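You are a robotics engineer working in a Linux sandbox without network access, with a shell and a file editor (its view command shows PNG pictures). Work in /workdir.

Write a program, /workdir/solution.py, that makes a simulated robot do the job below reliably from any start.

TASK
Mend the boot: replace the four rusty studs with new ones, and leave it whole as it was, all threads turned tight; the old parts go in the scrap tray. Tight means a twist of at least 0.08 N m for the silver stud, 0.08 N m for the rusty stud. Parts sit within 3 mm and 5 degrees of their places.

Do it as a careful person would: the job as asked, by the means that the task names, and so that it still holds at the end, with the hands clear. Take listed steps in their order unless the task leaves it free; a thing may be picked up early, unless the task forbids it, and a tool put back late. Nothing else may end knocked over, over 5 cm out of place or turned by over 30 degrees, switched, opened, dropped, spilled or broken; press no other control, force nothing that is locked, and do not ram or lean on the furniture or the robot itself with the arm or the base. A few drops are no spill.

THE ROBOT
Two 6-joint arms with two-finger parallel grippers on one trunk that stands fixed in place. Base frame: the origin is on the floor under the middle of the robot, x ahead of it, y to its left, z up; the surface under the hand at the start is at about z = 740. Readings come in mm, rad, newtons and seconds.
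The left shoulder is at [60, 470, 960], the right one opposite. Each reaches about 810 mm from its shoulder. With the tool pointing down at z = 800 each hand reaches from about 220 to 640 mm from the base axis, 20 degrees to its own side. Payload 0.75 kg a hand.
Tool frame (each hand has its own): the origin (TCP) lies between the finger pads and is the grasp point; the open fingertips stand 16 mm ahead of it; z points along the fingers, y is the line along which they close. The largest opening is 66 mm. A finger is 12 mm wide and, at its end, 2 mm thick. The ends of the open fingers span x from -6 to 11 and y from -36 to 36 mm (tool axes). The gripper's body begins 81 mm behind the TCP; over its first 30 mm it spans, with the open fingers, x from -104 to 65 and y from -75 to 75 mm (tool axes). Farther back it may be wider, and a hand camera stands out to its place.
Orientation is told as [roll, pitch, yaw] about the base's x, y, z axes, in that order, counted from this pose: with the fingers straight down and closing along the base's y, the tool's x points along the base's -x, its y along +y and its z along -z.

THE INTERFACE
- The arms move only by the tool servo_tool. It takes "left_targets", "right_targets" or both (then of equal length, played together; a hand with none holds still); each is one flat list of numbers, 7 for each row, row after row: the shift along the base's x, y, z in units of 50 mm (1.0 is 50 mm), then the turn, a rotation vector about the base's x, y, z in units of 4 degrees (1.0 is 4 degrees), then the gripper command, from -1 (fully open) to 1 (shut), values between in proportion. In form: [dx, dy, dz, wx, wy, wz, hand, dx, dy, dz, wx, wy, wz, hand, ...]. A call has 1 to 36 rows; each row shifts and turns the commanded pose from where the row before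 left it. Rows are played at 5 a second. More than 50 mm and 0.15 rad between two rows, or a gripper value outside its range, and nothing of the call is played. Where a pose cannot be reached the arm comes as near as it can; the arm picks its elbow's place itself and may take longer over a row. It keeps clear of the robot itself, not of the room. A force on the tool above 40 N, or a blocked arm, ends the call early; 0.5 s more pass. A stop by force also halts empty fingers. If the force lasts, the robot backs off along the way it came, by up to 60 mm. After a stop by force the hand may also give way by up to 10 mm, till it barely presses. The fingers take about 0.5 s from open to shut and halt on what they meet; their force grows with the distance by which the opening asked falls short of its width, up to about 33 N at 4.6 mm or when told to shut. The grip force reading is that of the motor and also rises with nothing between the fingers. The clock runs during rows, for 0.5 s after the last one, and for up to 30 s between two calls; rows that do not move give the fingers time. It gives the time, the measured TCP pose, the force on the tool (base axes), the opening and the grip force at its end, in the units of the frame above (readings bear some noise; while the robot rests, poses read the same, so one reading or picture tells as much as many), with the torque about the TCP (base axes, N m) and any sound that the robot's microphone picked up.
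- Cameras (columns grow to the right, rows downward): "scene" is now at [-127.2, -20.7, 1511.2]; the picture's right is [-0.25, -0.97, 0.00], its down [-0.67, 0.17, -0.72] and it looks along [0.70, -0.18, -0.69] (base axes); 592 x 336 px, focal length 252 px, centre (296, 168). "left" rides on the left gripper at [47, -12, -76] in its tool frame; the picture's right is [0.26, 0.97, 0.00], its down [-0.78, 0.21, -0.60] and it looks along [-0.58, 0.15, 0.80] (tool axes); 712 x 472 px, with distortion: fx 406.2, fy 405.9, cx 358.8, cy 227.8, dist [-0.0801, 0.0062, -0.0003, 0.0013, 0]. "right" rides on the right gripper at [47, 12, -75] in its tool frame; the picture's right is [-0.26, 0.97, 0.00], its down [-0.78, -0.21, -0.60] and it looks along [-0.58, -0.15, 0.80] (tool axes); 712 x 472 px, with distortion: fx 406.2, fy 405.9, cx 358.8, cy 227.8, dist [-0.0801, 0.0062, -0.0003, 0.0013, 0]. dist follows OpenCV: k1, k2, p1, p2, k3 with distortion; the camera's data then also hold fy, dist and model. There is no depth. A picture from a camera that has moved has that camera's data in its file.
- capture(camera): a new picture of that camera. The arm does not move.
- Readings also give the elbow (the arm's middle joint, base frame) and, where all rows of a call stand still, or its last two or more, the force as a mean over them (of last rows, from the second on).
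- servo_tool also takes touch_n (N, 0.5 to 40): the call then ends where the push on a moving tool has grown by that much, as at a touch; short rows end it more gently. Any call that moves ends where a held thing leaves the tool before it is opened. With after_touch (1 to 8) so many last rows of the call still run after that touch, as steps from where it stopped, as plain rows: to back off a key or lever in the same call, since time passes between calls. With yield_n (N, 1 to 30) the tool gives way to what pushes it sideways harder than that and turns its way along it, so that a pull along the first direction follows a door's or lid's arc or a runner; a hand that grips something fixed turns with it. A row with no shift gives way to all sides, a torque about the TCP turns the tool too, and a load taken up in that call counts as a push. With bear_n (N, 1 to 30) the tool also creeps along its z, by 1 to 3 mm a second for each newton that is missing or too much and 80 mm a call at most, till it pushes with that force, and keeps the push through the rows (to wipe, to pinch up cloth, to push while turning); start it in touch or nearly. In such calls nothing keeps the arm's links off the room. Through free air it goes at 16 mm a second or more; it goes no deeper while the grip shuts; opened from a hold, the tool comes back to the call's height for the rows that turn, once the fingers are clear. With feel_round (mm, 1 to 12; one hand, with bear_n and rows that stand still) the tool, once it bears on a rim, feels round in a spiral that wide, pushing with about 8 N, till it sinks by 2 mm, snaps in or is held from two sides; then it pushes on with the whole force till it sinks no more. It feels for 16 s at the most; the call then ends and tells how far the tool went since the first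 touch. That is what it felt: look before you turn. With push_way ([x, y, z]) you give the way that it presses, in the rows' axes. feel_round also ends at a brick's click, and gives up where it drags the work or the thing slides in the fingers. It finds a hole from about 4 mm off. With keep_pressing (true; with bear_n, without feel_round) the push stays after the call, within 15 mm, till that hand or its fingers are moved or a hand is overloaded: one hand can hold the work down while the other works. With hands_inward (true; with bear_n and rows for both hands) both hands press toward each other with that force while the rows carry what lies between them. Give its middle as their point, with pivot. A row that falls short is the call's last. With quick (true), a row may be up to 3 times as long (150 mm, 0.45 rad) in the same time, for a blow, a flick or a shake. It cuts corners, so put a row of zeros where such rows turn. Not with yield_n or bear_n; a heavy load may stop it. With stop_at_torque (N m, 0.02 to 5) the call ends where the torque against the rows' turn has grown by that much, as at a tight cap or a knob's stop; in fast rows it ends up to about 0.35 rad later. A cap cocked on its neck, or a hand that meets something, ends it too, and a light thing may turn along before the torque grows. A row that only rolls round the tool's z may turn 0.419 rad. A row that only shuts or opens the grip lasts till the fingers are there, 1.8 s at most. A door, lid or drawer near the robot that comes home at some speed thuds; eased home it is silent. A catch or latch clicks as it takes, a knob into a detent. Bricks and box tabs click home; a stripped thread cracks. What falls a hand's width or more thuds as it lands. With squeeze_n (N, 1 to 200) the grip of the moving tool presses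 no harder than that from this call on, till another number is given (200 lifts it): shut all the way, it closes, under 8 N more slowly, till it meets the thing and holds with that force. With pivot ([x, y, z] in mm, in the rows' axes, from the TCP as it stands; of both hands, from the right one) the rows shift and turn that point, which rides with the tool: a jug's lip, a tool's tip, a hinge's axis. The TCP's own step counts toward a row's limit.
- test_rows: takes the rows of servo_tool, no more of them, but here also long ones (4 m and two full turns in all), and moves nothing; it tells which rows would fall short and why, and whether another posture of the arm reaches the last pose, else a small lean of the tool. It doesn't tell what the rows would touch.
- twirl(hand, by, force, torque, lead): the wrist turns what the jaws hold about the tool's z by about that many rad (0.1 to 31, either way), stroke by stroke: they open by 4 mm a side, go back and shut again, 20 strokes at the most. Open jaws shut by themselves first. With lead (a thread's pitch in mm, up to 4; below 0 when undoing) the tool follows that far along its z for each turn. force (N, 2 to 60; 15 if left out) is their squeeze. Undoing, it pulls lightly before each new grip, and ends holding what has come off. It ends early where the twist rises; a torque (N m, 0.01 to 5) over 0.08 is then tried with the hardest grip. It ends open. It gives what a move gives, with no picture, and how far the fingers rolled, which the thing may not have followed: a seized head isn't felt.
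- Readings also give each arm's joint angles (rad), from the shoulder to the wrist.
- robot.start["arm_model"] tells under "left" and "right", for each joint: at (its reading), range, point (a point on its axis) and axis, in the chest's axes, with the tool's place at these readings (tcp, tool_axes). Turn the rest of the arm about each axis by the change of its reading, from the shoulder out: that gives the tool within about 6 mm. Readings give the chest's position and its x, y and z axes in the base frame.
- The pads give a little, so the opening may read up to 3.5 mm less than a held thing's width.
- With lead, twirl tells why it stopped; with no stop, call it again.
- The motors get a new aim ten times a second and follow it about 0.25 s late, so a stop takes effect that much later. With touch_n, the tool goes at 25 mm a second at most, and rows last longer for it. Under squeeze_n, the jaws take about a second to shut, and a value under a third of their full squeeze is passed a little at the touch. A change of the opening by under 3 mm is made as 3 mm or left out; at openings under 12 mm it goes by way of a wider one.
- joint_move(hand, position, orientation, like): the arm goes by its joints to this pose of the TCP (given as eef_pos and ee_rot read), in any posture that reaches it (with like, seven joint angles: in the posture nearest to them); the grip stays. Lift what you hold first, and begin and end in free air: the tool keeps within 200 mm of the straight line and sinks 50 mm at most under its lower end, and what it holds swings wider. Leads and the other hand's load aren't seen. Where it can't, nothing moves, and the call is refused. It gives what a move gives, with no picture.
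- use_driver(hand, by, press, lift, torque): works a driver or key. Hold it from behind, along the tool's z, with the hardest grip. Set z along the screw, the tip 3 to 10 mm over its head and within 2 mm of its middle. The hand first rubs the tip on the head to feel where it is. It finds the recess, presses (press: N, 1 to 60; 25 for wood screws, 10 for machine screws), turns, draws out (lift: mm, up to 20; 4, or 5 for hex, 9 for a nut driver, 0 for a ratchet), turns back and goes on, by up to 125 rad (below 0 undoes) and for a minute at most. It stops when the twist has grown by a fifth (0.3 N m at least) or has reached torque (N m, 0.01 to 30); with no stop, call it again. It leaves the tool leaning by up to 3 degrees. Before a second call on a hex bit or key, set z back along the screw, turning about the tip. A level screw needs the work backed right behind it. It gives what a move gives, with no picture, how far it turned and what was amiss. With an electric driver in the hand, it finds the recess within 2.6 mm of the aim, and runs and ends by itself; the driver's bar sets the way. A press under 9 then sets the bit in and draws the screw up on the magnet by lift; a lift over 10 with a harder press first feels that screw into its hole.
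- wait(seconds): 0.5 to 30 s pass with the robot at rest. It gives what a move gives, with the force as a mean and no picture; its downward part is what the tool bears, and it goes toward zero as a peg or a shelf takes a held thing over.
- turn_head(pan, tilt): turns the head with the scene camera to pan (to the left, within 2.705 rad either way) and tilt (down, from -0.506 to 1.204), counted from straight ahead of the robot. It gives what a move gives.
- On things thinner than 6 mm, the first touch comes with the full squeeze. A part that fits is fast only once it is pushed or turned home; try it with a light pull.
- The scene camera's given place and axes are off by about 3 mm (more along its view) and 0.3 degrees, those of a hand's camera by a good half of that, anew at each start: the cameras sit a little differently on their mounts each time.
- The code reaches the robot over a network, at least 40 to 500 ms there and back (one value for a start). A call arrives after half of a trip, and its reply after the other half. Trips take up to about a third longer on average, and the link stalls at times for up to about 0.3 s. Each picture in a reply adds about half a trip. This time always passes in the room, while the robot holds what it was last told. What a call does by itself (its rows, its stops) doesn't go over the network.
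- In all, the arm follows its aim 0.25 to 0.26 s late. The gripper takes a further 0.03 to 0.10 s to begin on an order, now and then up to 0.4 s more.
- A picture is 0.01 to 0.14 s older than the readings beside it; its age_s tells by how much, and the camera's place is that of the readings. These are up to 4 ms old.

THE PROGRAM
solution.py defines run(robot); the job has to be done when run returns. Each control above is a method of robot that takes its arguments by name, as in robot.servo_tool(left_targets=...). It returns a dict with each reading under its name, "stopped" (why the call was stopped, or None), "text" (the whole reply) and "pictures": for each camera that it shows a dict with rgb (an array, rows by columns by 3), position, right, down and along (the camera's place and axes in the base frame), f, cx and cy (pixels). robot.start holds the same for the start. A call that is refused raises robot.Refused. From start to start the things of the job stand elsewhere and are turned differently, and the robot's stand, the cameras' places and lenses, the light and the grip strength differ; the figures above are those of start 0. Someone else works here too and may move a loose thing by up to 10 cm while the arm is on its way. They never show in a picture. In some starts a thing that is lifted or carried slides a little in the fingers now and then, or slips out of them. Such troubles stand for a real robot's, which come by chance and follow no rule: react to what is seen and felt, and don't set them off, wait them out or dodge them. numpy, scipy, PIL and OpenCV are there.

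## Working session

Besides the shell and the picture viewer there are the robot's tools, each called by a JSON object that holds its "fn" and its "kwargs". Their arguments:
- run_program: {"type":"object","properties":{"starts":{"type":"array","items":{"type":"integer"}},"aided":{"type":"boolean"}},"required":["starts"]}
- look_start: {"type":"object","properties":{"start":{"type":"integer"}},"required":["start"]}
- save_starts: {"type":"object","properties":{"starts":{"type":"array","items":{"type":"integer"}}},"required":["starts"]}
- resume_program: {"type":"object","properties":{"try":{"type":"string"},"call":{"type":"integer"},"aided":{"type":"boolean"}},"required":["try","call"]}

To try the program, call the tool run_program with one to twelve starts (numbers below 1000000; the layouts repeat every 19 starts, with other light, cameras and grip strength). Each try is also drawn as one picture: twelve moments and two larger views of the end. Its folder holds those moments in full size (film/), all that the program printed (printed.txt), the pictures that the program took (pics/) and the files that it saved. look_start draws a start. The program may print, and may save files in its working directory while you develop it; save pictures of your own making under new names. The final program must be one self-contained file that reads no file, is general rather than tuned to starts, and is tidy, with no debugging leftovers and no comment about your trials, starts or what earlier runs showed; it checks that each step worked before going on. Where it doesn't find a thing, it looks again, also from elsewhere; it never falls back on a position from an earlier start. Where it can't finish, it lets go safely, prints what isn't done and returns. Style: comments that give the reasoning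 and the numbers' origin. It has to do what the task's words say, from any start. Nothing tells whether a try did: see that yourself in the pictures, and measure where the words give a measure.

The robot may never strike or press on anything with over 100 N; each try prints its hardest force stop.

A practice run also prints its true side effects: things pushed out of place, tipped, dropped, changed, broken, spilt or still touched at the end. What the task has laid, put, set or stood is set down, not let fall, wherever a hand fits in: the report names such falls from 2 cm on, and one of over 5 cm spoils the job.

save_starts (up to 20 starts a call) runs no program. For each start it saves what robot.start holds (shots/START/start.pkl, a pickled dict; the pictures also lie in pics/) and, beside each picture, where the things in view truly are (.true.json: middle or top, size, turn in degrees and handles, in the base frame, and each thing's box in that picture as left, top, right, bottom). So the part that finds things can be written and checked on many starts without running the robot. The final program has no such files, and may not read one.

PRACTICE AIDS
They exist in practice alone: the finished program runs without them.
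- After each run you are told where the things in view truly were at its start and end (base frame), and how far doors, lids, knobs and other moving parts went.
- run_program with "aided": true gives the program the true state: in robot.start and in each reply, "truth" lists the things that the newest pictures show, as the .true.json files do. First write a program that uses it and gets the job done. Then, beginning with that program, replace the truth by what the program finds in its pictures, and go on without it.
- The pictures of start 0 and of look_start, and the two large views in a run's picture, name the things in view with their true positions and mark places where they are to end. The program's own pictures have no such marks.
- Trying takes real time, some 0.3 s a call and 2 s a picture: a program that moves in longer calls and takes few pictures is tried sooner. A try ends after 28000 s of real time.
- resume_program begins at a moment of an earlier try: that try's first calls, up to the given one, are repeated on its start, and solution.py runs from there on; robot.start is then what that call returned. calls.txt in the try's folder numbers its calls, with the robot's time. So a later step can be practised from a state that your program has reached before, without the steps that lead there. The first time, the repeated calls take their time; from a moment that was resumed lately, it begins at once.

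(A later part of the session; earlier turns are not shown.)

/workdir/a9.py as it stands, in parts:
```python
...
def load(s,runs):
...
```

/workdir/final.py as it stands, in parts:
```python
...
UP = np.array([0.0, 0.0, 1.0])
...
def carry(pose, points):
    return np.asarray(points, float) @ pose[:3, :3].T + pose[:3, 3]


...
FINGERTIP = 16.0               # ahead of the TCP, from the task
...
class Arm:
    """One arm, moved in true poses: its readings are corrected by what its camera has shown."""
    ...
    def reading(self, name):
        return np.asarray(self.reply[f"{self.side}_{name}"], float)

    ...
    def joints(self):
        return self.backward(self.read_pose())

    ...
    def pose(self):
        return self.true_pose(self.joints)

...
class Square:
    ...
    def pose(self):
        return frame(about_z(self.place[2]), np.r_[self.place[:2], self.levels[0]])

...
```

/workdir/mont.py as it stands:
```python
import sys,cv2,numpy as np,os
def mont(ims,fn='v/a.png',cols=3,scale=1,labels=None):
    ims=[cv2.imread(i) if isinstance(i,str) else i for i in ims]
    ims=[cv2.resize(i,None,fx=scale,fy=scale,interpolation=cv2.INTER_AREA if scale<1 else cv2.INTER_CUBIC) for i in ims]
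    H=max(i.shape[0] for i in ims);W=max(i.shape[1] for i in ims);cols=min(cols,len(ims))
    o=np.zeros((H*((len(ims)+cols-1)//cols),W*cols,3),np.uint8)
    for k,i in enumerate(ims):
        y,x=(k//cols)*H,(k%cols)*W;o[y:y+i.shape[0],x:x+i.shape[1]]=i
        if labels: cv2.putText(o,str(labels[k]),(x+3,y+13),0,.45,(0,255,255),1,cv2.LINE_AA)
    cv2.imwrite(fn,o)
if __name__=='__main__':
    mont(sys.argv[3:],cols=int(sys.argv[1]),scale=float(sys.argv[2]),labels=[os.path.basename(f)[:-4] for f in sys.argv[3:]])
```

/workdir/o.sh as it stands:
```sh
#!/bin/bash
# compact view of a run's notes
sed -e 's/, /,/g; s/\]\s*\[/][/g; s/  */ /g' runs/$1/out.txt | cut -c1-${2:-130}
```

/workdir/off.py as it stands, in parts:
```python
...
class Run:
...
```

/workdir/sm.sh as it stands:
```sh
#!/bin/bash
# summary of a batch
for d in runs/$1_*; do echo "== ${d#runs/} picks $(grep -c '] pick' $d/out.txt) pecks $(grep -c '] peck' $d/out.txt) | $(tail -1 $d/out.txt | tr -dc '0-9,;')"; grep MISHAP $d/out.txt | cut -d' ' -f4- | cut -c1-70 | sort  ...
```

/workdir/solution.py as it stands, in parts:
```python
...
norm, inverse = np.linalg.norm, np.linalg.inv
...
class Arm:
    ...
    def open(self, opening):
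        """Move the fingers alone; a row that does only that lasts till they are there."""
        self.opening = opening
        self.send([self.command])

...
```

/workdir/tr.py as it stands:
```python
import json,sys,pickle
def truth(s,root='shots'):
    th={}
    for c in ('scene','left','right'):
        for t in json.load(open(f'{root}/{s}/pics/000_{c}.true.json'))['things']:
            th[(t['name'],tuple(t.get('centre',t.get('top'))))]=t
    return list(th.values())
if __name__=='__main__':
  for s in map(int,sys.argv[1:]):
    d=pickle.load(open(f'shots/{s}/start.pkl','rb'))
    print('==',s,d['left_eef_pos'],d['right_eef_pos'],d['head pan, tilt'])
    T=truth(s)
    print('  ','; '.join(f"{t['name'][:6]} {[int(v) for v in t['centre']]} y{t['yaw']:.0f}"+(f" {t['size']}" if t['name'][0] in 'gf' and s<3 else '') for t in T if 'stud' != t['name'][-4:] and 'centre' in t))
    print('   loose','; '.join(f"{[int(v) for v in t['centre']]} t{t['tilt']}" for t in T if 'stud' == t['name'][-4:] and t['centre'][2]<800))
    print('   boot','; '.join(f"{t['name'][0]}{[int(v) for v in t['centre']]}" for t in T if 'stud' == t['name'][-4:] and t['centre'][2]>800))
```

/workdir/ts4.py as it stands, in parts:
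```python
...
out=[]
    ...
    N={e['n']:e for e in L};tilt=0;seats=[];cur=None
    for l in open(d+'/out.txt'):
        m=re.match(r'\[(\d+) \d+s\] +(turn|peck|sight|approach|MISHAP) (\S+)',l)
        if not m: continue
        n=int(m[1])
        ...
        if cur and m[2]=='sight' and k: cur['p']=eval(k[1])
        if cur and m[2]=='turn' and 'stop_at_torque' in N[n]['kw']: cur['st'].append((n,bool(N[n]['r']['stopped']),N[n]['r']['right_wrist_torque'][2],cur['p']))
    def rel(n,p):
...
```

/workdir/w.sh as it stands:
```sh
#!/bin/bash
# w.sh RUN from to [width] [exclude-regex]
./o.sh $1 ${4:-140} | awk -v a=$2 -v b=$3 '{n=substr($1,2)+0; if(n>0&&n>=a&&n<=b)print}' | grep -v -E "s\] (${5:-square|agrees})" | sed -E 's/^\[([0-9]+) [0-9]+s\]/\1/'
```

{"fn": "run_program", "kwargs": {"starts": [1003,1004,1010,1011,57,72,113,84,85,93,1002,1015], "aided": true}}

```text
start 1003: the program ran to its end; ended at 2172 s after 1199 calls; force stops 0; side effects: wj scrap was pushed out of place; picture: runs/034_start1003/film.png
truly, at the start (base frame, mm): football boot middle [588.0, -245.0, 803.0], turned 168.0 degrees; silver stud middle [632.0, 264.0, 750.0], turned -98.0 degrees; silver stud middle [577.0, -214.0, 871.0], turned 168.0 degrees; silver stud middle [507.0, 103.0, 750.0], turned 106.0 degrees; silver stud middle [544.0, 275.0, 758.0], turned 91.0 degrees; silver stud middle [518.0, -260.0, 871.0], turned 168.0 degrees; rusty stud middle [680.0, -240.0, 871.0], turned 168.0 degrees; rusty stud middle [671.0, -285.0, 871.0], turned 168.0 degrees; rusty stud middle [565.0, -269.0, 871.0], turned 168.0 degrees; rusty stud middle [529.0, -203.0, 871.0], turned 168.0 degrees; scrap top [470.0, 15.0, 744.0], turned -62.0 degrees; scrap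 tray middle [470.0, 15.0, 755.0], turned -62.0 degrees; green stud block middle [539.0, 211.0, 749.0], turned -81.0 degrees
truly, at the end (base frame, mm): football boot middle [580.0, -263.0, 803.0], turned 159.0 degrees; silver stud middle [554.0, -283.0, 871.0], turned -1.0 degrees; silver stud middle [574.0, -231.0, 871.0], turned 159.0 degrees; scrap top [376.0, -93.0, 744.0], turned -39.0 degrees; green stud block middle [539.0, 211.0, 749.0], turned -81.0 degrees
real s 2843 cpu 104

start 1004: the program ran to its end; ended at 2096 s after 1166 calls; force stops 0; side effects: none; picture: runs/034_start1004/film.png
truly, at the start (base frame, mm): football boot middle [600.0, -251.0, 803.0], turned -152.0 degrees; silver stud middle [455.0, 105.0, 750.0], turned 120.0 degrees; silver stud middle [448.0, 253.0, 749.0], turned 16.0 degrees; silver stud middle [571.0, -235.0, 871.0], turned -152.0 degrees; silver stud middle [515.0, 103.0, 750.0], turned -112.0 degrees; silver stud middle [555.0, -308.0, 871.0], turned -152.0 degrees; rusty stud middle [668.0, -190.0, 871.0], turned -152.0 degrees; rusty stud middle [690.0, -230.0, 871.0], turned -152.0 degrees; rusty stud middle [597.0, -284.0, 871.0], turned -152.0 degrees; rusty stud middle [528.0, -256.0, 871.0], turned -152.0 degrees; scrap top [571.0, 17.0, 744.0], turned -94.0 degrees; green stud block middle [527.0, 212.0, 749.0], turned -91.0 degrees; scrap tray middle [571.0, 17.0, 755.0], turned -94.0 degrees
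truly, at the end (base frame, mm): football boot middle [601.0, -260.0, 803.0], turned -159.0 degrees; silver stud middle [574.0, -240.0, 871.0], turned -159.0 degrees; rusty stud middle [567.0, 59.0, 754.0], turned 75.0 degrees; rusty stud middle [556.0, 31.0, 754.0], turned -163.0 degrees; rusty stud middle [540.0, -8.0, 753.0], turned -79.0 degrees; rusty stud middle [573.0, -2.0, 753.0], turned -56.0 degrees; scrap top [569.0, 14.0, 744.0], turned -93.0 degrees; green stud block middle [527.0, 212.0, 749.0], turned -91.0 degrees
real s 2999 cpu 91

start 1010: the program ran to its end; ended at 2228 s after 1152 calls; force stops 0; side effects: none; picture: runs/034_start1010/film.png
truly, at the start (base frame, mm): football boot middle [484.0, -104.0, 803.0], turned -146.0 degrees; silver stud middle [601.0, 199.0, 749.0], turned -169.0 degrees; silver stud middle [454.0, -91.0, 871.0], turned -146.0 degrees; silver stud middle [509.0, 221.0, 749.0], turned 125.0 degrees; silver stud middle [445.0, -165.0, 871.0], turned -146.0 degrees; rusty stud middle [546.0, -36.0, 871.0], turned -146.0 degrees; rusty stud middle [571.0, -74.0, 871.0], turned -146.0 degrees; rusty stud middle [485.0, -137.0, 871.0], turned -146.0 degrees; rusty stud middle [413.0, -117.0, 871.0], turned -146.0 degrees; scrap top [605.0, 117.0, 744.0], turned -97.0 degrees; scrap tray middle [605.0, 117.0, 755.0], turned -97.0 degrees; green stud block middle [615.0, 315.0, 749.0], turned -83.0 degrees
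truly, at the end (base frame, mm): football boot middle [484.0, -105.0, 803.0], turned -148.0 degrees; silver stud middle [443.0, -165.0, 871.0], turned -148.0 degrees; rusty stud middle [595.0, 127.0, 753.0], turned -97.0 degrees; rusty stud middle [605.0, 95.0, 753.0], turned -97.0 degrees; rusty stud middle [620.0, 135.0, 754.0], turned -90.0 degrees; rusty stud middle [573.0, 144.0, 753.0], turned -131.0 degrees; scrap top [605.0, 117.0, 744.0], turned -97.0 degrees; green stud block middle [615.0, 315.0, 749.0], turned -83.0 degrees
real s 2954 cpu 123

start 1011: the program ran to its end; ended at 2083 s after 1106 calls; force stops 1, the hardest at 40 N; side effects: none; picture: runs/034_start1011/film.png
truly, at the start (base frame, mm): football boot middle [525.0, -294.0, 803.0], turned -177.0 degrees; silver stud middle [610.0, 272.0, 750.0], turned -163.0 degrees; silver stud middle [505.0, 185.0, 750.0], turned 162.0 degrees; silver stud middle [506.0, -268.0, 871.0], turned -177.0 degrees; silver stud middle [520.0, 135.0, 758.0], turned -19.0 degrees; silver stud middle [688.0, 137.0, 749.0], turned -83.0 degrees; silver stud middle [461.0, -327.0, 871.0], turned -177.0 degrees; rusty stud middle [613.0, -266.0, 871.0], turned -177.0 degrees; rusty stud middle [616.0, -312.0, 871.0], turned -177.0 degrees; rusty stud middle [509.0, -323.0, 871.0], turned -177.0 degrees; rusty stud middle [457.0, -269.0, 871.0], turned -177.0 degrees; scrap top [619.0, -75.0, 744.0], turned 6.0 degrees; green stud block middle [585.0, 160.0, 749.0], turned -90.0 degrees; scrap tray middle [619.0, -75.0, 755.0], turned 6.0 degrees
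truly, at the end (base frame, mm): football boot middle [523.0, -296.0, 803.0], turned -177.0 degrees; silver stud middle [506.0, -325.0, 871.0], turned 146.0 degrees; silver stud middle [504.0, -269.0, 871.0], turned -177.0 degrees; silver stud middle [455.0, -270.0, 871.0], turned 93.0 degrees; silver stud middle [458.0, -328.0, 871.0], turned -177.0 degrees; scrap top [617.0, -74.0, 744.0], turned 6.0 degrees
real s 2634 cpu 122

start 57: the program ran to its end; ended at 1950 s after 1017 calls; force stops 0; side effects: none; picture: runs/034_start57/film.png
truly, at the start (base frame, mm): football boot middle [573.0, -343.0, 803.0], turned -172.0 degrees; silver stud middle [702.0, 125.0, 750.0], turned 106.0 degrees; silver stud middle [522.0, 102.0, 758.0], turned -76.0 degrees; silver stud middle [551.0, -318.0, 871.0], turned -172.0 degrees; silver stud middle [519.0, 201.0, 758.0], turned 7.0 degrees; silver stud middle [696.0, 189.0, 750.0], turned 131.0 degrees; silver stud middle [511.0, -381.0, 871.0], turned -172.0 degrees; rusty stud middle [658.0, -308.0, 871.0], turned -172.0 degrees; rusty stud middle [664.0, -353.0, 871.0], turned -172.0 degrees; rusty stud middle [559.0, -373.0, 871.0], turned -172.0 degrees; rusty stud middle [503.0, -323.0, 871.0], turned -172.0 degrees; scrap top [595.0, -50.0, 744.0], turned -31.0 degrees; green stud block middle [585.0, 160.0, 749.0], turned -90.0 degrees; scrap tray middle [595.0, -50.0, 755.0], turned -31.0 degrees
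truly, at the end (base frame, mm): football boot middle [571.0, -345.0, 803.0], turned -175.0 degrees; silver stud middle [503.0, -322.0, 871.0], turned -64.0 degrees; scrap top [594.0, -57.0, 744.0], turned -28.0 degrees
real s 2673 cpu 88

start 72: the program ran to its end; ended at 2873 s after 1251 calls; force stops 0; side effects: wj scrap was pushed out of place; picture: runs/034_start72/film.png
truly, at the start (base frame, mm): football boot middle [588.0, -245.0, 803.0], turned 168.0 degrees; silver stud middle [632.0, 264.0, 750.0], turned -98.0 degrees; silver stud middle [577.0, -214.0, 871.0], turned 168.0 degrees; silver stud middle [507.0, 103.0, 750.0], turned 106.0 degrees; silver stud middle [544.0, 275.0, 758.0], turned 91.0 degrees; silver stud middle [518.0, -260.0, 871.0], turned 168.0 degrees; rusty stud middle [680.0, -240.0, 871.0], turned 168.0 degrees; rusty stud middle [671.0, -285.0, 871.0], turned 168.0 degrees; rusty stud middle [565.0, -269.0, 871.0], turned 168.0 degrees; rusty stud middle [529.0, -203.0, 871.0], turned 168.0 degrees; scrap top [470.0, 15.0, 744.0], turned -62.0 degrees; scrap tray middle [470.0, 15.0, 755.0], turned -62.0 degrees; green stud block middle [539.0, 211.0, 749.0], turned -81.0 degrees
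truly, at the end (base frame, mm): football boot middle [591.0, -257.0, 803.0], turned 165.0 degrees; silver stud middle [581.0, -226.0, 871.0], turned 165.0 degrees; silver stud middle [534.0, -212.0, 871.0], turned -144.0 degrees; rusty stud middle [393.0, -78.0, 753.0], turned -99.0 degrees; scrap top [427.0, -68.0, 744.0], turned -41.0 degrees; green stud block middle [539.0, 211.0, 749.0], turned -81.0 degrees
real s 3568 cpu 110

start 113: the program ran to its end; ended at 1901 s after 970 calls; force stops 0; side effects: none; picture: runs/034_start113/film.png
truly, at the start (base frame, mm): football boot middle [593.0, -303.0, 803.0], turned 136.0 degrees; silver stud middle [615.0, 141.0, 749.0], turned 62.0 degrees; silver stud middle [413.0, 198.0, 749.0], turned 55.0 degrees; silver stud middle [600.0, -271.0, 871.0], turned 136.0 degrees; silver stud middle [642.0, 246.0, 750.0], turned -2.0 degrees; rusty stud middle [565.0, -237.0, 871.0], turned 136.0 degrees; scrap top [512.0, -52.0, 744.0], turned -58.0 degrees; scrap tray middle [512.0, -52.0, 755.0], turned -58.0 degrees; green stud block middle [535.0, 160.0, 749.0], turned -90.0 degrees
truly, at the end (base frame, mm): football boot middle [593.0, -309.0, 803.0], turned 136.0 degrees; silver stud middle [566.0, -242.0, 871.0], turned 118.0 degrees; silver stud middle [561.0, -316.0, 871.0], turned 171.0 degrees; silver stud middle [641.0, -388.0, 871.0], turned -14.0 degrees; silver stud middle [673.0, -355.0, 871.0], turned 73.0 degrees; rusty stud middle [507.0, -67.0, 753.0], turned -92.0 degrees; rusty stud middle [476.0, -43.0, 753.0], turned -94.0 degrees; scrap top [508.0, -50.0, 744.0], turned -58.0 degrees
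real s 2617 cpu 82

start 84: the program ran to its end; ended at 2154 s after 1061 calls; force stops 1, the hardest at 40 N; side effects: none; picture: runs/034_start84/film.png
truly, at the start (base frame, mm): football boot middle [474.0, -281.0, 803.0], turned 180.0 degrees; silver stud middle [659.0, 64.0, 749.0], turned 116.0 degrees; silver stud middle [662.0, 165.0, 749.0], turned -95.0 degrees; silver stud middle [457.0, -253.0, 871.0], turned 180.0 degrees; silver stud middle [571.0, 29.0, 750.0], turned 133.0 degrees; silver stud middle [409.0, 113.0, 749.0], turned -139.0 degrees; silver stud middle [408.0, -310.0, 871.0], turned 180.0 degrees; rusty stud middle [564.0, -259.0, 871.0], turned 180.0 degrees; rusty stud middle [563.0, -305.0, 871.0], turned 180.0 degrees; rusty stud middle [456.0, -309.0, 871.0], turned 180.0 degrees; rusty stud middle [408.0, -252.0, 871.0], turned 180.0 degrees; scrap top [571.0, -70.0, 744.0], turned 114.0 degrees; green stud block middle [535.0, 110.0, 749.0], turned -90.0 degrees; scrap tray middle [571.0, -70.0, 755.0], turned 114.0 degrees
truly, at the end (base frame, mm): football boot middle [473.0, -281.0, 803.0], turned 180.0 degrees; silver stud middle [455.0, -309.0, 871.0], turned 88.0 degrees; silver stud middle [406.0, -252.0, 871.0], turned 36.0 degrees; silver stud middle [406.0, -310.0, 871.0], turned 180.0 degrees; scrap top [575.0, -72.0, 744.0], turned 114.0 degrees
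real s 2426 cpu 108

start 85: the program ran to its end; ended at 1639 s after 893 calls; force stops 0; side effects: none; picture: runs/034_start85/film.png
truly, at the start (base frame, mm): football boot middle [560.0, -325.0, 803.0], turned -109.0 degrees; silver stud middle [528.0, -332.0, 871.0], turned -109.0 degrees; silver stud middle [647.0, 208.0, 750.0], turned -64.0 degrees; silver stud middle [480.0, 135.0, 758.0], turned -148.0 degrees; silver stud middle [565.0, -397.0, 871.0], turned -109.0 degrees; rusty stud middle [568.0, -233.0, 871.0], turned -109.0 degrees; rusty stud middle [612.0, -248.0, 871.0], turned -109.0 degrees; rusty stud middle [581.0, -351.0, 871.0], turned -109.0 degrees; rusty stud middle [511.0, -378.0, 871.0], turned -109.0 degrees; scrap top [543.0, -59.0, 744.0], turned 149.0 degrees; scrap tray middle [543.0, -59.0, 755.0], turned 149.0 degrees; green stud block middle [535.0, 160.0, 749.0], turned -90.0 degrees
truly, at the end (base frame, mm): football boot middle [558.0, -324.0, 803.0], turned -109.0 degrees; silver stud middle [509.0, -377.0, 871.0], turned 108.0 degrees; scrap top [543.0, -51.0, 744.0], turned 149.0 degrees
real s 2171 cpu 84

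start 93: the program ran to its end; ended at 2182 s after 1019 calls; force stops 0; side effects: none; picture: runs/034_start93/film.png
truly, at the start (base frame, mm): football boot middle [580.0, -276.0, 803.0], turned -161.0 degrees; silver stud middle [586.0, 214.0, 758.0], turned 180.0 degrees; silver stud middle [542.0, 224.0, 750.0], turned -142.0 degrees; silver stud middle [554.0, -255.0, 871.0], turned -161.0 degrees; silver stud middle [583.0, 87.0, 758.0], turned -83.0 degrees; silver stud middle [485.0, 174.0, 758.0], turned 40.0 degrees; silver stud middle [526.0, -325.0, 871.0], turned -161.0 degrees; rusty stud middle [657.0, -225.0, 871.0], turned -161.0 degrees; rusty stud middle [672.0, -269.0, 871.0], turned -161.0 degrees; rusty stud middle [572.0, -308.0, 871.0], turned -161.0 degrees; rusty stud middle [508.0, -270.0, 871.0], turned -161.0 degrees; scrap top [595.0, -39.0, 744.0], turned -26.0 degrees; green stud block middle [541.0, 149.0, 749.0], turned -89.0 degrees
truly, at the end (base frame, mm): football boot middle [579.0, -278.0, 803.0], turned -162.0 degrees; silver stud middle [507.0, -271.0, 871.0], turned -151.0 degrees; silver stud middle [554.0, -257.0, 871.0], turned -162.0 degrees; scrap top [589.0, -31.0, 744.0], turned -27.0 degrees
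real s 2781 cpu 97

start 1002: the program ran to its end; ended at 2120 s after 1188 calls; force stops 0; side effects: none; picture: runs/034_start1002/film.png
truly, at the start (base frame, mm): football boot middle [562.0, -241.0, 803.0], turned 123.0 degrees; silver stud middle [658.0, 231.0, 750.0], turned -99.0 degrees; silver stud middle [496.0, 100.0, 749.0], turned 174.0 degrees; silver stud middle [479.0, 255.0, 758.0], turned 86.0 degrees; silver stud middle [624.0, 200.0, 750.0], turned -51.0 degrees; silver stud middle [501.0, -202.0, 871.0], turned 123.0 degrees; rusty stud middle [630.0, -303.0, 871.0], turned 123.0 degrees; rusty stud middle [592.0, -328.0, 871.0], turned 123.0 degrees; scrap top [518.0, -6.0, 744.0], turned -89.0 degrees; scrap tray middle [518.0, -6.0, 755.0], turned -89.0 degrees; green stud block middle [537.0, 209.0, 749.0], turned -96.0 degrees
truly, at the end (base frame, mm): football boot middle [564.0, -252.0, 803.0], turned 118.0 degrees; rusty stud middle [514.0, -13.0, 753.0], turned 2.0 degrees; rusty stud middle [542.0, 4.0, 753.0], turned -139.0 degrees; rusty stud middle [470.0, -28.0, 754.0], turned -36.0 degrees; rusty stud middle [498.0, 15.0, 753.0], turned -57.0 degrees; scrap top [521.0, -4.0, 744.0], turned -89.0 degrees; green stud block middle [537.0, 209.0, 749.0], turned -96.0 degrees
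real s 2777 cpu 114

start 1015: the program ran to its end; ended at 1683 s after 944 calls; force stops 0; side effects: none; picture: runs/034_start1015/film.png
truly, at the start (base frame, mm): football boot middle [474.0, -282.0, 803.0], turned 180.0 degrees; silver stud middle [659.0, 64.0, 749.0], turned 116.0 degrees; silver stud middle [662.0, 165.0, 749.0], turned -95.0 degrees; silver stud middle [457.0, -254.0, 871.0], turned 180.0 degrees; silver stud middle [571.0, 29.0, 750.0], turned 133.0 degrees; silver stud middle [409.0, 112.0, 749.0], turned -139.0 degrees; silver stud middle [408.0, -310.0, 871.0], turned 180.0 degrees; rusty stud middle [564.0, -259.0, 871.0], turned 180.0 degrees; rusty stud middle [563.0, -305.0, 871.0], turned 180.0 degrees; rusty stud middle [456.0, -310.0, 871.0], turned 180.0 degrees; scrap top [571.0, -71.0, 744.0], turned 114.0 degrees; green stud block middle [535.0, 110.0, 749.0], turned -90.0 degrees
truly, at the end (base frame, mm): football boot middle [473.0, -281.0, 803.0], turned 180.0 degrees; silver stud middle [455.0, -309.0, 871.0], turned -96.0 degrees; silver stud middle [455.0, -253.0, 871.0], turned 180.0 degrees; silver stud middle [407.0, -252.0, 871.0], turned 69.0 degrees; silver stud middle [407.0, -310.0, 871.0], turned 180.0 degrees; scrap top [569.0, -61.0, 744.0], turned 114.0 degrees
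real s 2053 cpu 102
```

```bash
cd /workdir; cp final_031.py solution.py; ./sm.sh 034 | cut -c1-120; cat > h2.py <<'E'
import pickle,sys,glob,numpy as np
for d in sorted(sum((glob.glob('runs/%s*'%a) for a in sys.argv[1:]),[])):
    try: L=pickle.load(open(d+'/log.pkl','rb'))
    except Exception: continue
    last=None;s=''
    for e in L:
        for t in e['r'].get('truth') or []:
            if t['name']=='scrap tray':
                p=np.array(t['centre'][:2])
                if last is not None and np.linalg.norm(p-last[1])>5: s+=' %d-%d:%s'%(last[0],e['n'],(p-last[1]).astype(int).tolist())
                last=(e['n'],p)
    if s: print(d[5:],s)
E
python h2.py 025 027 028 030 032 034
```

```text
== 034_start1002 picks 11 pecks 4 | 4,0;0;4,0,0
 1 a new stud has slipped away
 1 no free way for the arm
== 034_start1003 picks 11 pecks 4 | 4,0;0;4,0,0
 1 the tray has been moved
== 034_start1004 picks 8 pecks 4 | 4,0;0;4,0,0
== 034_start1010 picks 13 pecks 4 | 4,0;0;4,0,0
== 034_start1011 picks 12 pecks 5 | 4,0;0;4,0,0
 1 a new stud has slipped away
 1 stopped in row 3 (right hand): the force on the tool passed its limit 
== 034_start1015 picks 11 pecks 4 | 4,0;0;4,0,0
 1 a new stud has slipped away
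== 034_start113 picks 8 pecks 4 | 4,0;0;4,0,0
== 034_start57 picks 9 pecks 4 | 4,0;0;4,0,0
== 034_start72 picks 10 pecks 6 | 4,0;0;4,0,0
 1 the tray has been moved
== 034_start84 picks 12 pecks 4 | 4,0;0;4,0,0
 1 a new stud has slipped away
 1 stopped in row 2 (right hand): the force on the tool passed its limit 
== 034_start85 picks 8 pecks 4 | 4,0;0;4,0,0
== 034_start93 picks 8 pecks 4 | 4,0;0;4,0,0
025_start60  494-507:[-6, 2]
025_start61  876-889:[4, -5]
025_start64  392-410:[3, -6]
025_start68  609-622:[1, 8]
025_start69  466-478:[1, 7]
025_start70  427-447:[0, 8]
027_start12  300-306:[-44, 75] 441-443:[-10, 9] 443-445:[-4, 15] 899-911:[4, 7] 1119-1121:[-21, 51]
027_start50  451-462:[-37, 75] 464-466:[18, -4]
027_start69  660-662:[19, 59]
028_start78  623-639:[1, 5]
028_start79  1018-1034:[6, 0]
028_start85  751-765:[1, 5]
028_start89  571-586:[-7, 9]
028_start91  1009-1027:[1, 5]
028_start92  819-834:[3, -5]
028_start94  693-708:[0, 8]
030_start102  363-379:[4, -5]
030_start107  552-563:[2, 7]
030_start110  957-973:[-2, 6]
030_start111  890-904:[-4, 4]
030_start113  643-660:[-1, 9]
030_start96  686-698:[1, 8]
030_start99  688-699:[-4, 4]
032_start1019  801-814:[2, 7]
032_start1023  916-933:[4, -5] 1124-1139:[-7, 5]
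034_start1003  221-223:[-96, -108]
034_start1004  1015-1030:[0, -6]
034_start1015  569-584:[0, 6]
034_start113  631-646:[-1, 9]
034_start57  833-845:[1, -6]
034_start72  993-1010:[-1, 6] 1038-1047:[1, -5] 1047-1049:[-42, -82]
034_start85  521-535:[-1, 6]
034_start93  885-898:[-5, 6]
```

```bash
cd /workdir && python ts3.py 034; for d in runs/034_*; do echo "${d#runs/034_} $(grep -E ' firm | peck |SOUNDSTUD' $d/out.txt | awk '{ if($3=="firm") printf "%d ", $4*100; else if ($3=="peck") printf "| "; else printf "S " }')"; done; grep -h -A3 SOUNDSTUD runs/034_*/out.txt | grep sight | grep -o "('s.*" | tr '\n' ' '; echo; grep -h -E "SOUNDEND|SOUNDFAIL" runs/034_*/out.txt | cut -d' ' -f4- | tr '\n' ' '
```

```text
0 29 catch-final [(-143, 2), (-111, 1), (-90, 1), (-56, 1), (-1, 2), (0, 16), (1, 2), (2, 2), (25, 1), (110, 1)]
   last stroke [(0, 29)]
1 6 catch-final [(-1, 2), (0, 4)]
   last stroke [(0, 6)]
2 13 catch-final [(-89, 1), (-1, 1), (0, 5), (1, 5), (51, 1)]
   last stroke [(-1, 1), (0, 12)]
[(-56, 0, '034_start1002'), (-90, 0, '034_start1011'), (-111, 0, '034_start1015'), (-143, 0, '034_start84'), (-143, 0, '034_start85'), (-89, 0, '034_start1010')]
start1002 | 7 22 27 23 | 15 19 15 | 13 28 31 | 16 28 24 S 20 22 20 S 12 9 9 10 
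start1003 | 6 6 3 -4 4 12 6 3 8 4 9 8 | 0 4 20 22 12 | 11 28 28 | 14 35 32 
start1004 | 28 15 14 | 28 12 14 | 12 27 28 | 12 18 20 
start1010 | 22 6 15 10 | 13 19 21 | 28 25 21 | 5 24 27 22 
start1011 | | 5 24 21 19 | 14 21 19 | 14 33 31 | 14 32 27 S 25 23 25 S 28 28 30 
start1015 | 14 32 31 | 18 25 34 | 15 12 16 | 10 21 22 S 18 26 16 S 18 9 9 17 
start113 | 14 15 15 | 18 23 20 | 11 24 23 | 12 22 21 
start57 | 7 28 19 27 | 14 25 17 | 21 28 27 | 14 33 30 S 17 10 13 S 19 24 20 
start72 | 8 -1 2 -6 2 4 6 2 5 6 5 7 6 8 9 | 11 28 14 | | 18 35 30 | | 14 32 28 
start84 | 12 23 20 | 19 8 6 8 11 | 13 19 24 | 7 25 16 21 S 20 19 24 S 11 8 16 11 
start85 | 10 30 21 | 16 28 25 | 15 28 26 | 14 28 31 S 25 23 22 S 10 10 10 6 13 
start93 | 15 16 14 | 13 17 12 | 12 28 28 | 21 26 30 
('s', [581, -224, 871], 118, 0) ('s', [581, -224, 871], 118, 0) ('s', [507, -208, 871], 118, 0) ('s', [507, -208, 871], 118, 0) ('s', [459, -328, 871], -177, 0) ('s', [459, -328, 871], -177, 0) ('s', [504, -269, 871], -177, 0) ('s', [504, -269, 871], -177, 0) ('s', [406, -310, 871], 179, 0) ('s', [406, -310, 871], 179, 0) ('s', [455, -253, 871], 180, 0) ('s', [455, -253, 871], 180, 0) ('s', [508, -380, 871], -175, 0) ('s', [508, -380, 871], -175, 0) ('s', [551, -318, 871], -175, 0) ('s', [551, -318, 871], -175, 0) ('s', [406, -310, 871], -179, 0) ('s', [406, -310, 871], -179, 0) ('s', [455, -253, 871], -180, 0) ('s', [455, -253, 871], -180, 0) ('s', [564, -396, 871], -109, 0) ('s', [564, -396, 871], -109, 0) ('s', [526, -331, 871], -109, 0) ('s', [526, -331, 871], -109, 0) 
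('s', [581, -223, 871], 118, 0) ('s', [507, -208, 871], 118, 0) ('s', [458, -328, 871], -177, 0) ('s', [504, -269, 871], -177, 0) ('s', [407, -310, 871], 180, 0) ('s', [455, -253, 871], 180, 0) ('s', [508, -380, 871], -175, 0) ('s', [551, -318, 871], -175, 0) ('s', [406, -310, 871], 180, 0) ('s', [455, -253, 871], 180, 0) ('s', [564, -396, 871], -109, 0) ('s', [526, -331, 871], -109, 0) 
```

```bash
cd /workdir && ./w.sh 034_start1003 196 240 170 xxx; echo; ./w.sh 034_start72 1025 1060 170 xxx
```

```text
198 square 65.0 [469.65,11.46,0.44] 0.93 1.0
198 survey right rusty [469.0,11.0,740.0] 190 [194,196,198] ([464.0,1.0,750.0],6,0.66)
206 square 65.0 [469.12,11.65,0.46] 0.9 1.0
206 square 50.0 [548.64,204.38,0.13] 0.95 1.0
206 survey left new [549.0,205.0,740.0] 280 [202,204,206] ([509.0,98.0,751.0],179,0.98) ([551.0,268.0,758.0],3,0.97) ([447.0,222.0,750.0],91,0.91) ([639.0,254.0,74
212 square 65.0 [470.23,11.66,0.47] 0.92 0.71
212 square 50.0 [549.3,204.01,0.14] 0.95 0.57
212 survey left new [509.0,98.0,740.0] 150 [208,210,212] ([509.0,98.0,750.0],180,1.32) ([511.0,81.0,760.0],40,0.42)
212 pick left new [509.32,97.72,749.95] 179.71 1.32 cost 4.15 axis [0.51,-0.0,0.86] up [-0.51,0.0,-0.86] ('s',[507,104,750],105,180)
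215 aim [0.03,0.24,0.0] 1.19 True
219 grip 1.02 17.1 [3.58,-0.96,12.24] 0.7
221 in hand [3.58,-0.0,12.24][0.51,-0.0,0.86] -> [3.06,0.17,11.92][0.52,0.0,0.86] 1.01 17.1 tilt 179.73 ('s',[506,103,772],105,180)
223 agrees 1236 1236
225 square 65.0 [369.09,-95.28,0.87] 0.91 0.71
225 MISHAP the tray has been moved
227 agrees 120 148
229 square 65.0 [368.14,-95.91,0.89] 0.98 0.86
232 feel 2.0 [0.56,-0.43,-2.76] -0.12 17.1
233 feel 4.0 [0.05,0.19,-4.45] 1.15 17.1
234 feel 6.0 [-0.36,0.78,-5.62] -0.15 17.1
235 feel 8.0 [-0.27,1.12,-6.14] 1.64 17.1
236 feel 10.0 [-0.07,1.2,-6.34] 4.97 17.1
236 put left cost 2.24 [289.38,26.56,747.88] 124.5 [-0.58,1.49,-2.7] up [0.41,0.0,-0.91]

1029 square 65.0 [467.76,14.06,0.39] 0.92 0.71
1029 square 50.0 [550.48,202.99,0.13] 0.95 1.0
1029 survey left new [482.0,254.0,740.0] 280 [1025,1027,1029] ([509.0,98.0,750.0],177,0.87)
1035 square 65.0 [469.64,15.47,0.4] 0.92 0.71
1035 square 50.0 [551.1,203.75,0.14] 0.96 0.57
1035 survey left new [509.0,98.0,740.0] 150 [1031,1033,1035] ([511.0,98.0,751.0],180,1.16)
1035 pick left new [510.53,97.79,750.55] 179.63 1.16 cost 4.34 axis [0.24,-0.0,0.97] up [-0.24,0.0,-0.97] ('s',[507,104,750],104,180)
1038 aim [0.05,-0.25,0.0] 1.33 True
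1045 grip 1.82 17.2 [4.47,0.55,13.67] -0.43
1047 in hand [4.47,0.0,13.67][0.24,0.0,0.97] -> [5.73,0.18,14.64][0.25,-0.0,0.97] 1.16 17.2 tilt 179.13 ('s',[509,102,778],104,179)
1049 agrees 757 878
1051 square 65.0 [421.96,-67.59,0.84] 0.95 0.71
1051 MISHAP the tray has been moved
1053 agrees 132 375
1055 feel 2.0 [0.17,0.3,-2.03] 1.66 17.2
1056 feel 4.0 [-0.19,1.24,-3.31] 1.84 17.2
1057 feel 6.0 [-1.81,1.16,-5.96] 2.36 17.2
1058 feel 8.0 [-1.89,2.08,-7.51] 2.91 16.9
1059 feel 10.0 [-1.77,2.07,-7.61] 4.64 16.9
1059 put left cost 2.89 [288.03,1.75,749.07] 128.37 [-1.96,1.66,-1.72] up [0.61,0.0,-0.79]
```

```bash
cd /workdir && cat > h3.py <<'E'
from off import *
run=sys.argv[1];a,b=int(sys.argv[2]),int(sys.argv[3])
R=Run(run);A={s:Arm(R.fake,s) for s in ('left','right')}
for e in R.log:
    if e['call']=='capture' and 'cal' in e:
        X=A[e['kw']['camera']];X.offsets,X.shift,X.mount,_,X.given_mount=e['cal']
    if a<=e['n']<=b:
        if e['call']=='capture':
            print(e['n'],'cap',e['kw']['camera'],[(t['centre'],t['yaw'],t['tilt']) for t in e['r'].get('truth') or [] if t['name']=='scrap tray']);continue
        s='left' if 'left_targets' in e['kw'] or e['kw'].get('hand')=='left' else 'right';X=A[s];X.reply=e['r']
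        print(e['n'],'%.1f'%e['r']['time_s'],e['call'][:5],s[0],e['kw'].get(s+'_targets'),'tip',carry(X.pose,FINGERTIP*UP).round(),'z',X.pose[:3,2].round(2),'q',X.joints.round(2),'F',X.reading('wrist_force'),X.gap)
E
python h3.py 034_start1003 212 226; python h3.py 034_start72 1036 1052
```

```text
212 cap left [([470.0, 15.0, 755.0], -62.0, 0)]
213 383.3 servo l 11 tip [505.  92. 792.] z [-0.3  -0.42 -0.86] q [ 0.54  1.05  0.8   0.47  1.37 -1.86] F [ 2.3 -0.6  1.5] 26.9
214 385.3 servo l 7 tip [506.  94. 769.] z [-0.31 -0.42 -0.86] q [ 0.53  1.09  0.8   0.47  1.34 -1.9 ] F [-10.2   5.3   1.4] 26.9
215 cap left [([470.0, 15.0, 755.0], -62.0, 0)]
216 387.1 servo l 6 tip [506.  96. 756.] z [-0.31 -0.42 -0.86] q [ 0.53  1.11  0.8   0.47  1.33 -1.91] F [-7.7  4.1  1.7] 26.9
217 388.9 servo l 6 tip [505.  95. 749.] z [-0.31 -0.41 -0.86] q [ 0.53  1.13  0.79  0.48  1.32 -1.91] F [-9.6  5.9  1.7] 26.9
218 389.9 servo l 2 tip [507.  93. 748.] z [-0.3  -0.42 -0.86] q [ 0.53  1.13  0.79  0.47  1.31 -1.91] F [-0.8 -0.1  1.3] 26.9
219 391.4 servo l 1 tip [507.  93. 747.] z [-0.3  -0.42 -0.86] q [ 0.53  1.13  0.79  0.48  1.31 -1.91] F [ 1.2 -0.7  0.2] 17.1
220 393.8 servo l 9 tip [505.  94. 769.] z [-0.31 -0.42 -0.86] q [ 0.53  1.09  0.8   0.47  1.35 -1.89] F [ 0.7 -0.7 -3.2] 17.1
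221 cap left [([470.0, 13.0, 755.0], -62.0, 0)]
222 400.2 servo l 13 tip [335. -50. 788.] z [ 0.3  -0.24 -0.92] q [ 1.18  0.77  1.31 -0.37  0.73 -2.52] F [ 3.5 -9.7 -2.9] 17.1
223 cap left [([374.0, -95.0, 755.0], -37.0, 0)]
224 403.5 servo l 13 tip [408.  64. 997.] z [ 0.14 -0.15 -0.98] q [ 0.89  0.46  1.09 -0.09  1.38 -0.02] F [ 0.8 -1.1 -3.2] 17.1
225 cap left [([374.0, -95.0, 755.0], -37.0, 0)]
226 409.7 servo l 10 tip [291.  24. 786.] z [-0.4  -0.01 -0.92] q [0.98 0.88 1.1  0.27 1.39 0.8 ] F [-0.3 -1.3  0.7] 17.1
1036 2426.7 servo l 7 tip [507.  94. 789.] z [-0.16 -0.18 -0.97] q [ 0.63  1.03  0.75  0.16  1.38 -1.8 ] F [-9.5  6.5  1.8] 38.7
1037 2429.1 servo l 7 tip [507.  94. 770.] z [-0.16 -0.18 -0.97] q [ 0.63  1.06  0.77  0.16  1.34 -1.81] F [ 1.8 -1.4  1.7] 26.8
1038 cap left [([468.0, 19.0, 755.0], -62.0, 0)]
1039 2432.1 servo l 6 tip [508.  94. 755.] z [-0.16 -0.17 -0.97] q [ 0.63  1.09  0.76  0.16  1.32 -1.81] F [-3.4  2.8  1.3] 26.8
1040 2434.3 servo l 6 tip [508.  94. 750.] z [-0.16 -0.18 -0.97] q [ 0.64  1.09  0.76  0.16  1.31 -1.81] F [ 2.8 -1.9  1.7] 26.8
1041 2435.8 servo l 2 tip [508.  94. 750.] z [-0.16 -0.18 -0.97] q [ 0.64  1.09  0.76  0.16  1.31 -1.81] F [ 4.1 -2.   1.6] 26.8
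1042 2437.2 servo l 2 tip [506.  95. 745.] z [-0.16 -0.17 -0.97] q [ 0.64  1.1   0.77  0.16  1.3  -1.82] F [ 1.2 -1.6  1.2] 26.8
1043 2438.6 servo l 2 tip [506.  95. 745.] z [-0.16 -0.17 -0.97] q [ 0.63  1.1   0.77  0.17  1.3  -1.82] F [-3.   1.2 -0.4] 26.8
1044 2440.0 servo l 2 tip [507.  94. 749.] z [-0.16 -0.17 -0.97] q [ 0.64  1.1   0.76  0.16  1.31 -1.81] F [ 0.9  0.1 -4.2] 26.8
1045 2441.9 servo l 1 tip [509.  92. 753.] z [-0.15 -0.18 -0.97] q [ 0.64  1.09  0.76  0.17  1.3  -1.81] F [ 8.4 -5.4 -3.8] 17.2
1046 2444.8 servo l 9 tip [509.  92. 777.] z [-0.15 -0.19 -0.97] q [ 0.64  1.05  0.77  0.17  1.34 -1.8 ] F [ 4.2 -2.7 -3.2] 17.2
1047 cap left [([469.0, 14.0, 755.0], -64.0, 0)]
1048 2452.7 servo l 17 tip [334. -49. 787.] z [ 0.08 -0.61 -0.79] q [1.02 0.68 1.61 0.75 0.33 1.93] F [ 3.9 -5.2 -5.3] 17.2
1049 cap left [([427.0, -68.0, 755.0], -41.0, 0)]
1050 2456.6 servo l 11 tip [406.  69. 993.] z [ 0.13 -0.15 -0.98] q [ 0.89  0.45  1.13 -0.09  1.36 -0.03] F [-0.3 -0.3 -2.5] 17.2
1051 cap left [([427.0, -68.0, 755.0], -41.0, 0)]
1052 2462.9 servo l 10 tip [294.   1. 789.] z [-0.23 -0.57 -0.79] q [0.92 0.63 1.7  0.9  0.68 1.27] F [ 0.6 -1.2  1.6] 17.2
```

```bash
cd /workdir && ./o.sh 034_start1002 150 | grep -B7 -A4 "no free way" | head -14; python - <<'E'
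import subprocess,pickle,re
s=open('ts4.py').read().replace("    for l in open(d+'/out.txt'):\n","    for l in open(d+'/out.txt'):\n        if 'SOUNDSTUD' in l: break\n");open('ts4.py','w').write(s)
print(subprocess.run('python ts4.py 034',shell=True,capture_output=True,text=True).stdout)
for d,t,S in pickle.load(open('ts4.pkl','rb')):
    if t>33 or abs(S[-1][2])>2: print(d,int(t),' '.join('%d:%.0f'%(100*b-2-6.5*t/57.3,c) for a,b,c in S))
E
```

```text
[793 1420s] put right cost 0.24 [333.99,-52.13,749.09] 39.66 [-0.93,-2.04,0.1] up [0.59,0.0,-0.81]
[804 1436s] square 65.0 [549.23,-19.7,1.45] 0.79 0.29
[804 1436s] survey right new [335.0,-50.0,740.0] 150 [800,802,804] ([333.0,-52.0,749.0],38,1.04)
[804 1436s] pick right new [333.18,-52.02,748.95] 38.4 1.04 cost -1.28 axis [-0.01,-0.0,-1.0] up [0.61,0.0,-0.79] ('s',[332,-53,749],-41,39)
[807 1444s] aim [0.17,-0.34,0.0] 0.94 True
[810 1449s] grip 0.19 17.0 [3.41,-0.04,12.46] 2.58
[812 1452s] in hand [3.41,-0.0,12.46][-0.01,-0.0,-1.0] -> [3.54,-0.32,12.78][0.02,-0.0,-1.0] 0.93 17.0 tilt 37.17 ('s',[333,-53,774],-42,39)
[813 1452s] MISHAP no free way for the arm
Looking again: no free way for the arm.
[815 1460s] agrees 59 98
[817 1464s] feel 2.0 [-0.62,-0.84,-2.83] 1.05 16.6
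[818 1465s] feel 4.0 [-0.83,-0.17,-4.03] 1.13 16.6
[819 1466s] feel 6.0 [-2.12,-1.03,-6.7] -0.48 16.6
```

```bash
cd /workdir && ls -la ts4.py ts4.pkl; python ts4.py 034 2>&1 | tail; head -c 700 ts4.py; ls runs/034_start1003
```

```text
-rw-r--r-- 1 agent agent    5 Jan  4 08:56 ts4.pkl
-rw-r--r-- 1 agent agent 2005 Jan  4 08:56 ts4.py
import pickle,glob,sys,re,numpy as np,collections
out=[]
for run in sys.argv[1:]:
  for d in sorted(glob.glob('runs/%s_*'%run)):
    try: L=pickle.load(open(d+'/log.pkl','rb'))
    except Exception: continue
    N={e['n']:e for e in L};tilt=0;seats=[];cur=None
    for l in open(d+'/out.txt'):
        if 'SOUNDSTUD' in l: break
        m=re.match(r'\[(\d+) \d+s\] +(turn|peck|sight|approach|MISHAP) (\S+)',l)
        if not m: continue
        n=int(m[1])
        if m[2]=='approach':
            tilt=float(l.split()[-3])
            if m[3]=='rusty': cur=None
        k=re.search(r"\('s', \[(.*)\], (-?\d+), (\d+)",l)
        if m[2]=='peck' and k:
            if cur is None: cur=dict(tilt=tilt);calls.txt
film
film.png
log.pkl
out.txt
pics
printed.txt
solution.py
```

```bash
cd /workdir && sed -i "s/'stop_at_torque' in N\[n\]\['kw'\]/not N[n]['kw'].get('quick')/" ts4.py && python ts4.py 034 && python - <<'E'
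import pickle
for d,t,S in pickle.load(open('ts4.pkl','rb')):
    if t>33 or abs(S[-1][2])>2: print(d,int(t),' '.join('%d:%.0f'%(100*b-2-6.5*t/57.3,c) for a,b,c in S))
E
./o.sh 034_start72 130 | grep -E "approach new|take|turn|firm" | awk '/firm/{f++} f>=1&&f<16' | grep -v firm | cut -d' ' -f3- | paste - - | head -16
```

```text
upright ran out [(0, 62)]
leaning ran out [(-15, 1), (-1, 3), (0, 61)]
034_start1003 41 6:-13 6:0 3:0 -3:0 4:0 12:0 6:0 3:0 8:0 4:0 9:0 8:0
034_start1003 41 0:13 3:36 19:51 21:51 11:51
034_start1004 41 29:-1 15:0 14:-1
034_start1004 41 28:0 12:0 14:0
034_start1010 41 22:1 6:1 15:1 10:1
034_start1010 38 13:-89 19:-89 21:-89
034_start1010 0 4:-2 23:25 26:25 21:25
034_start113 41 14:1 15:1 15:1
034_start57 41 6:0 27:0 18:0 26:0
034_start57 38 13:-1 24:1 16:1
034_start72 41 8:-13 0:0 2:0 -5:0 2:0 4:0 6:0 2:0 5:0 6:0 5:0 7:0 6:0 8:0 9:0
034_start72 41 11:1 29:1 14:1
034_start93 41 15:1 16:1 14:1
034_start93 41 13:0 17:0 12:0
take 1.34 16.5 [0.72,-0.35,0.61]	turn -0.5 [0.63,0.27,-0.01][-4.2,-2.3,-1.6] 0.06 16.5
take 1.4 16.7 [0.91,-0.05,0.38]	turn -0.5 [0.03,0.78,0.18][-6.3,-4.2,0.0] 0.09 16.5
take 1.68 16.5 [1.74,-0.44,0.52]	turn -0.5 [0.02,0.23,0.05][-14.8,-6.1,4.0] 0.01 16.7
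take 1.72 16.5 [-0.41,-0.22,0.71]	turn -0.5 [-0.2,0.44,0.27][-8.5,-4.0,3.0] 0.09 16.5
take 1.68 16.5 [-0.53,-0.3,-0.3]	turn -0.5 [0.84,0.24,-0.01][-11.5,-5.7,2.9] 0.11 16.5
take 3.55 16.5 [1.43,-0.15,0.44]	turn -0.5 [-0.39,0.83,0.37][-8.5,-3.5,2.7] 0.13 16.5
take 1.36 16.5 [-0.72,-0.03,0.05]	turn -0.5 [0.02,0.17,-0.25][-11.6,-5.3,4.4] 0.09 16.5
take 1.85 16.5 [0.09,-0.51,0.98]	turn -0.5 [1.41,0.4,-0.14][-10.4,-5.9,2.8] 0.12 16.5
take 1.46 16.5 [-0.64,-0.6,0.38]	turn -0.5 [0.4,0.19,-0.25][-8.6,-4.2,1.5] 0.13 16.5
take 1.4 16.5 [0.96,-0.44,0.14]	turn -0.5 [2.1,0.59,0.07][-6.1,-3.5,-0.2] 0.12 16.5
take 1.05 16.5 [-0.51,0.07,0.7]	turn -0.5 [0.99,0.56,-0.11][-4.2,-3.6,-0.1] 0.14 16.5
take 1.44 16.5 [0.92,0.12,0.55]	turn -0.5 [2.27,0.4,-0.04][-3.2,-2.2,0.2] 0.13 16.7
take 1.11 16.5 [0.21,-0.18,0.05]	turn -0.5 [1.55,0.81,-0.01][-7.6,-2.7,0.4] 0.15 16.5
take 0.59 16.5 [-0.18,-0.37,-0.7]	turn -0.5 [1.05,0.14,0.59][-4.8,-3.3,0.5] 0.16 16.5
take 1.22 16.7 [2.04,-0.99,0.42]	turn 2.0 [1.47,-0.3,-0.42][-7.1,0.5,-1.0] -0.14 16.7
take 2.05 16.5 [1.09,0.68,-1.23]	turn 2.0 [0.65,-2.01,-0.33][-8.9,0.3,-1.6] -0.12 16.5
```

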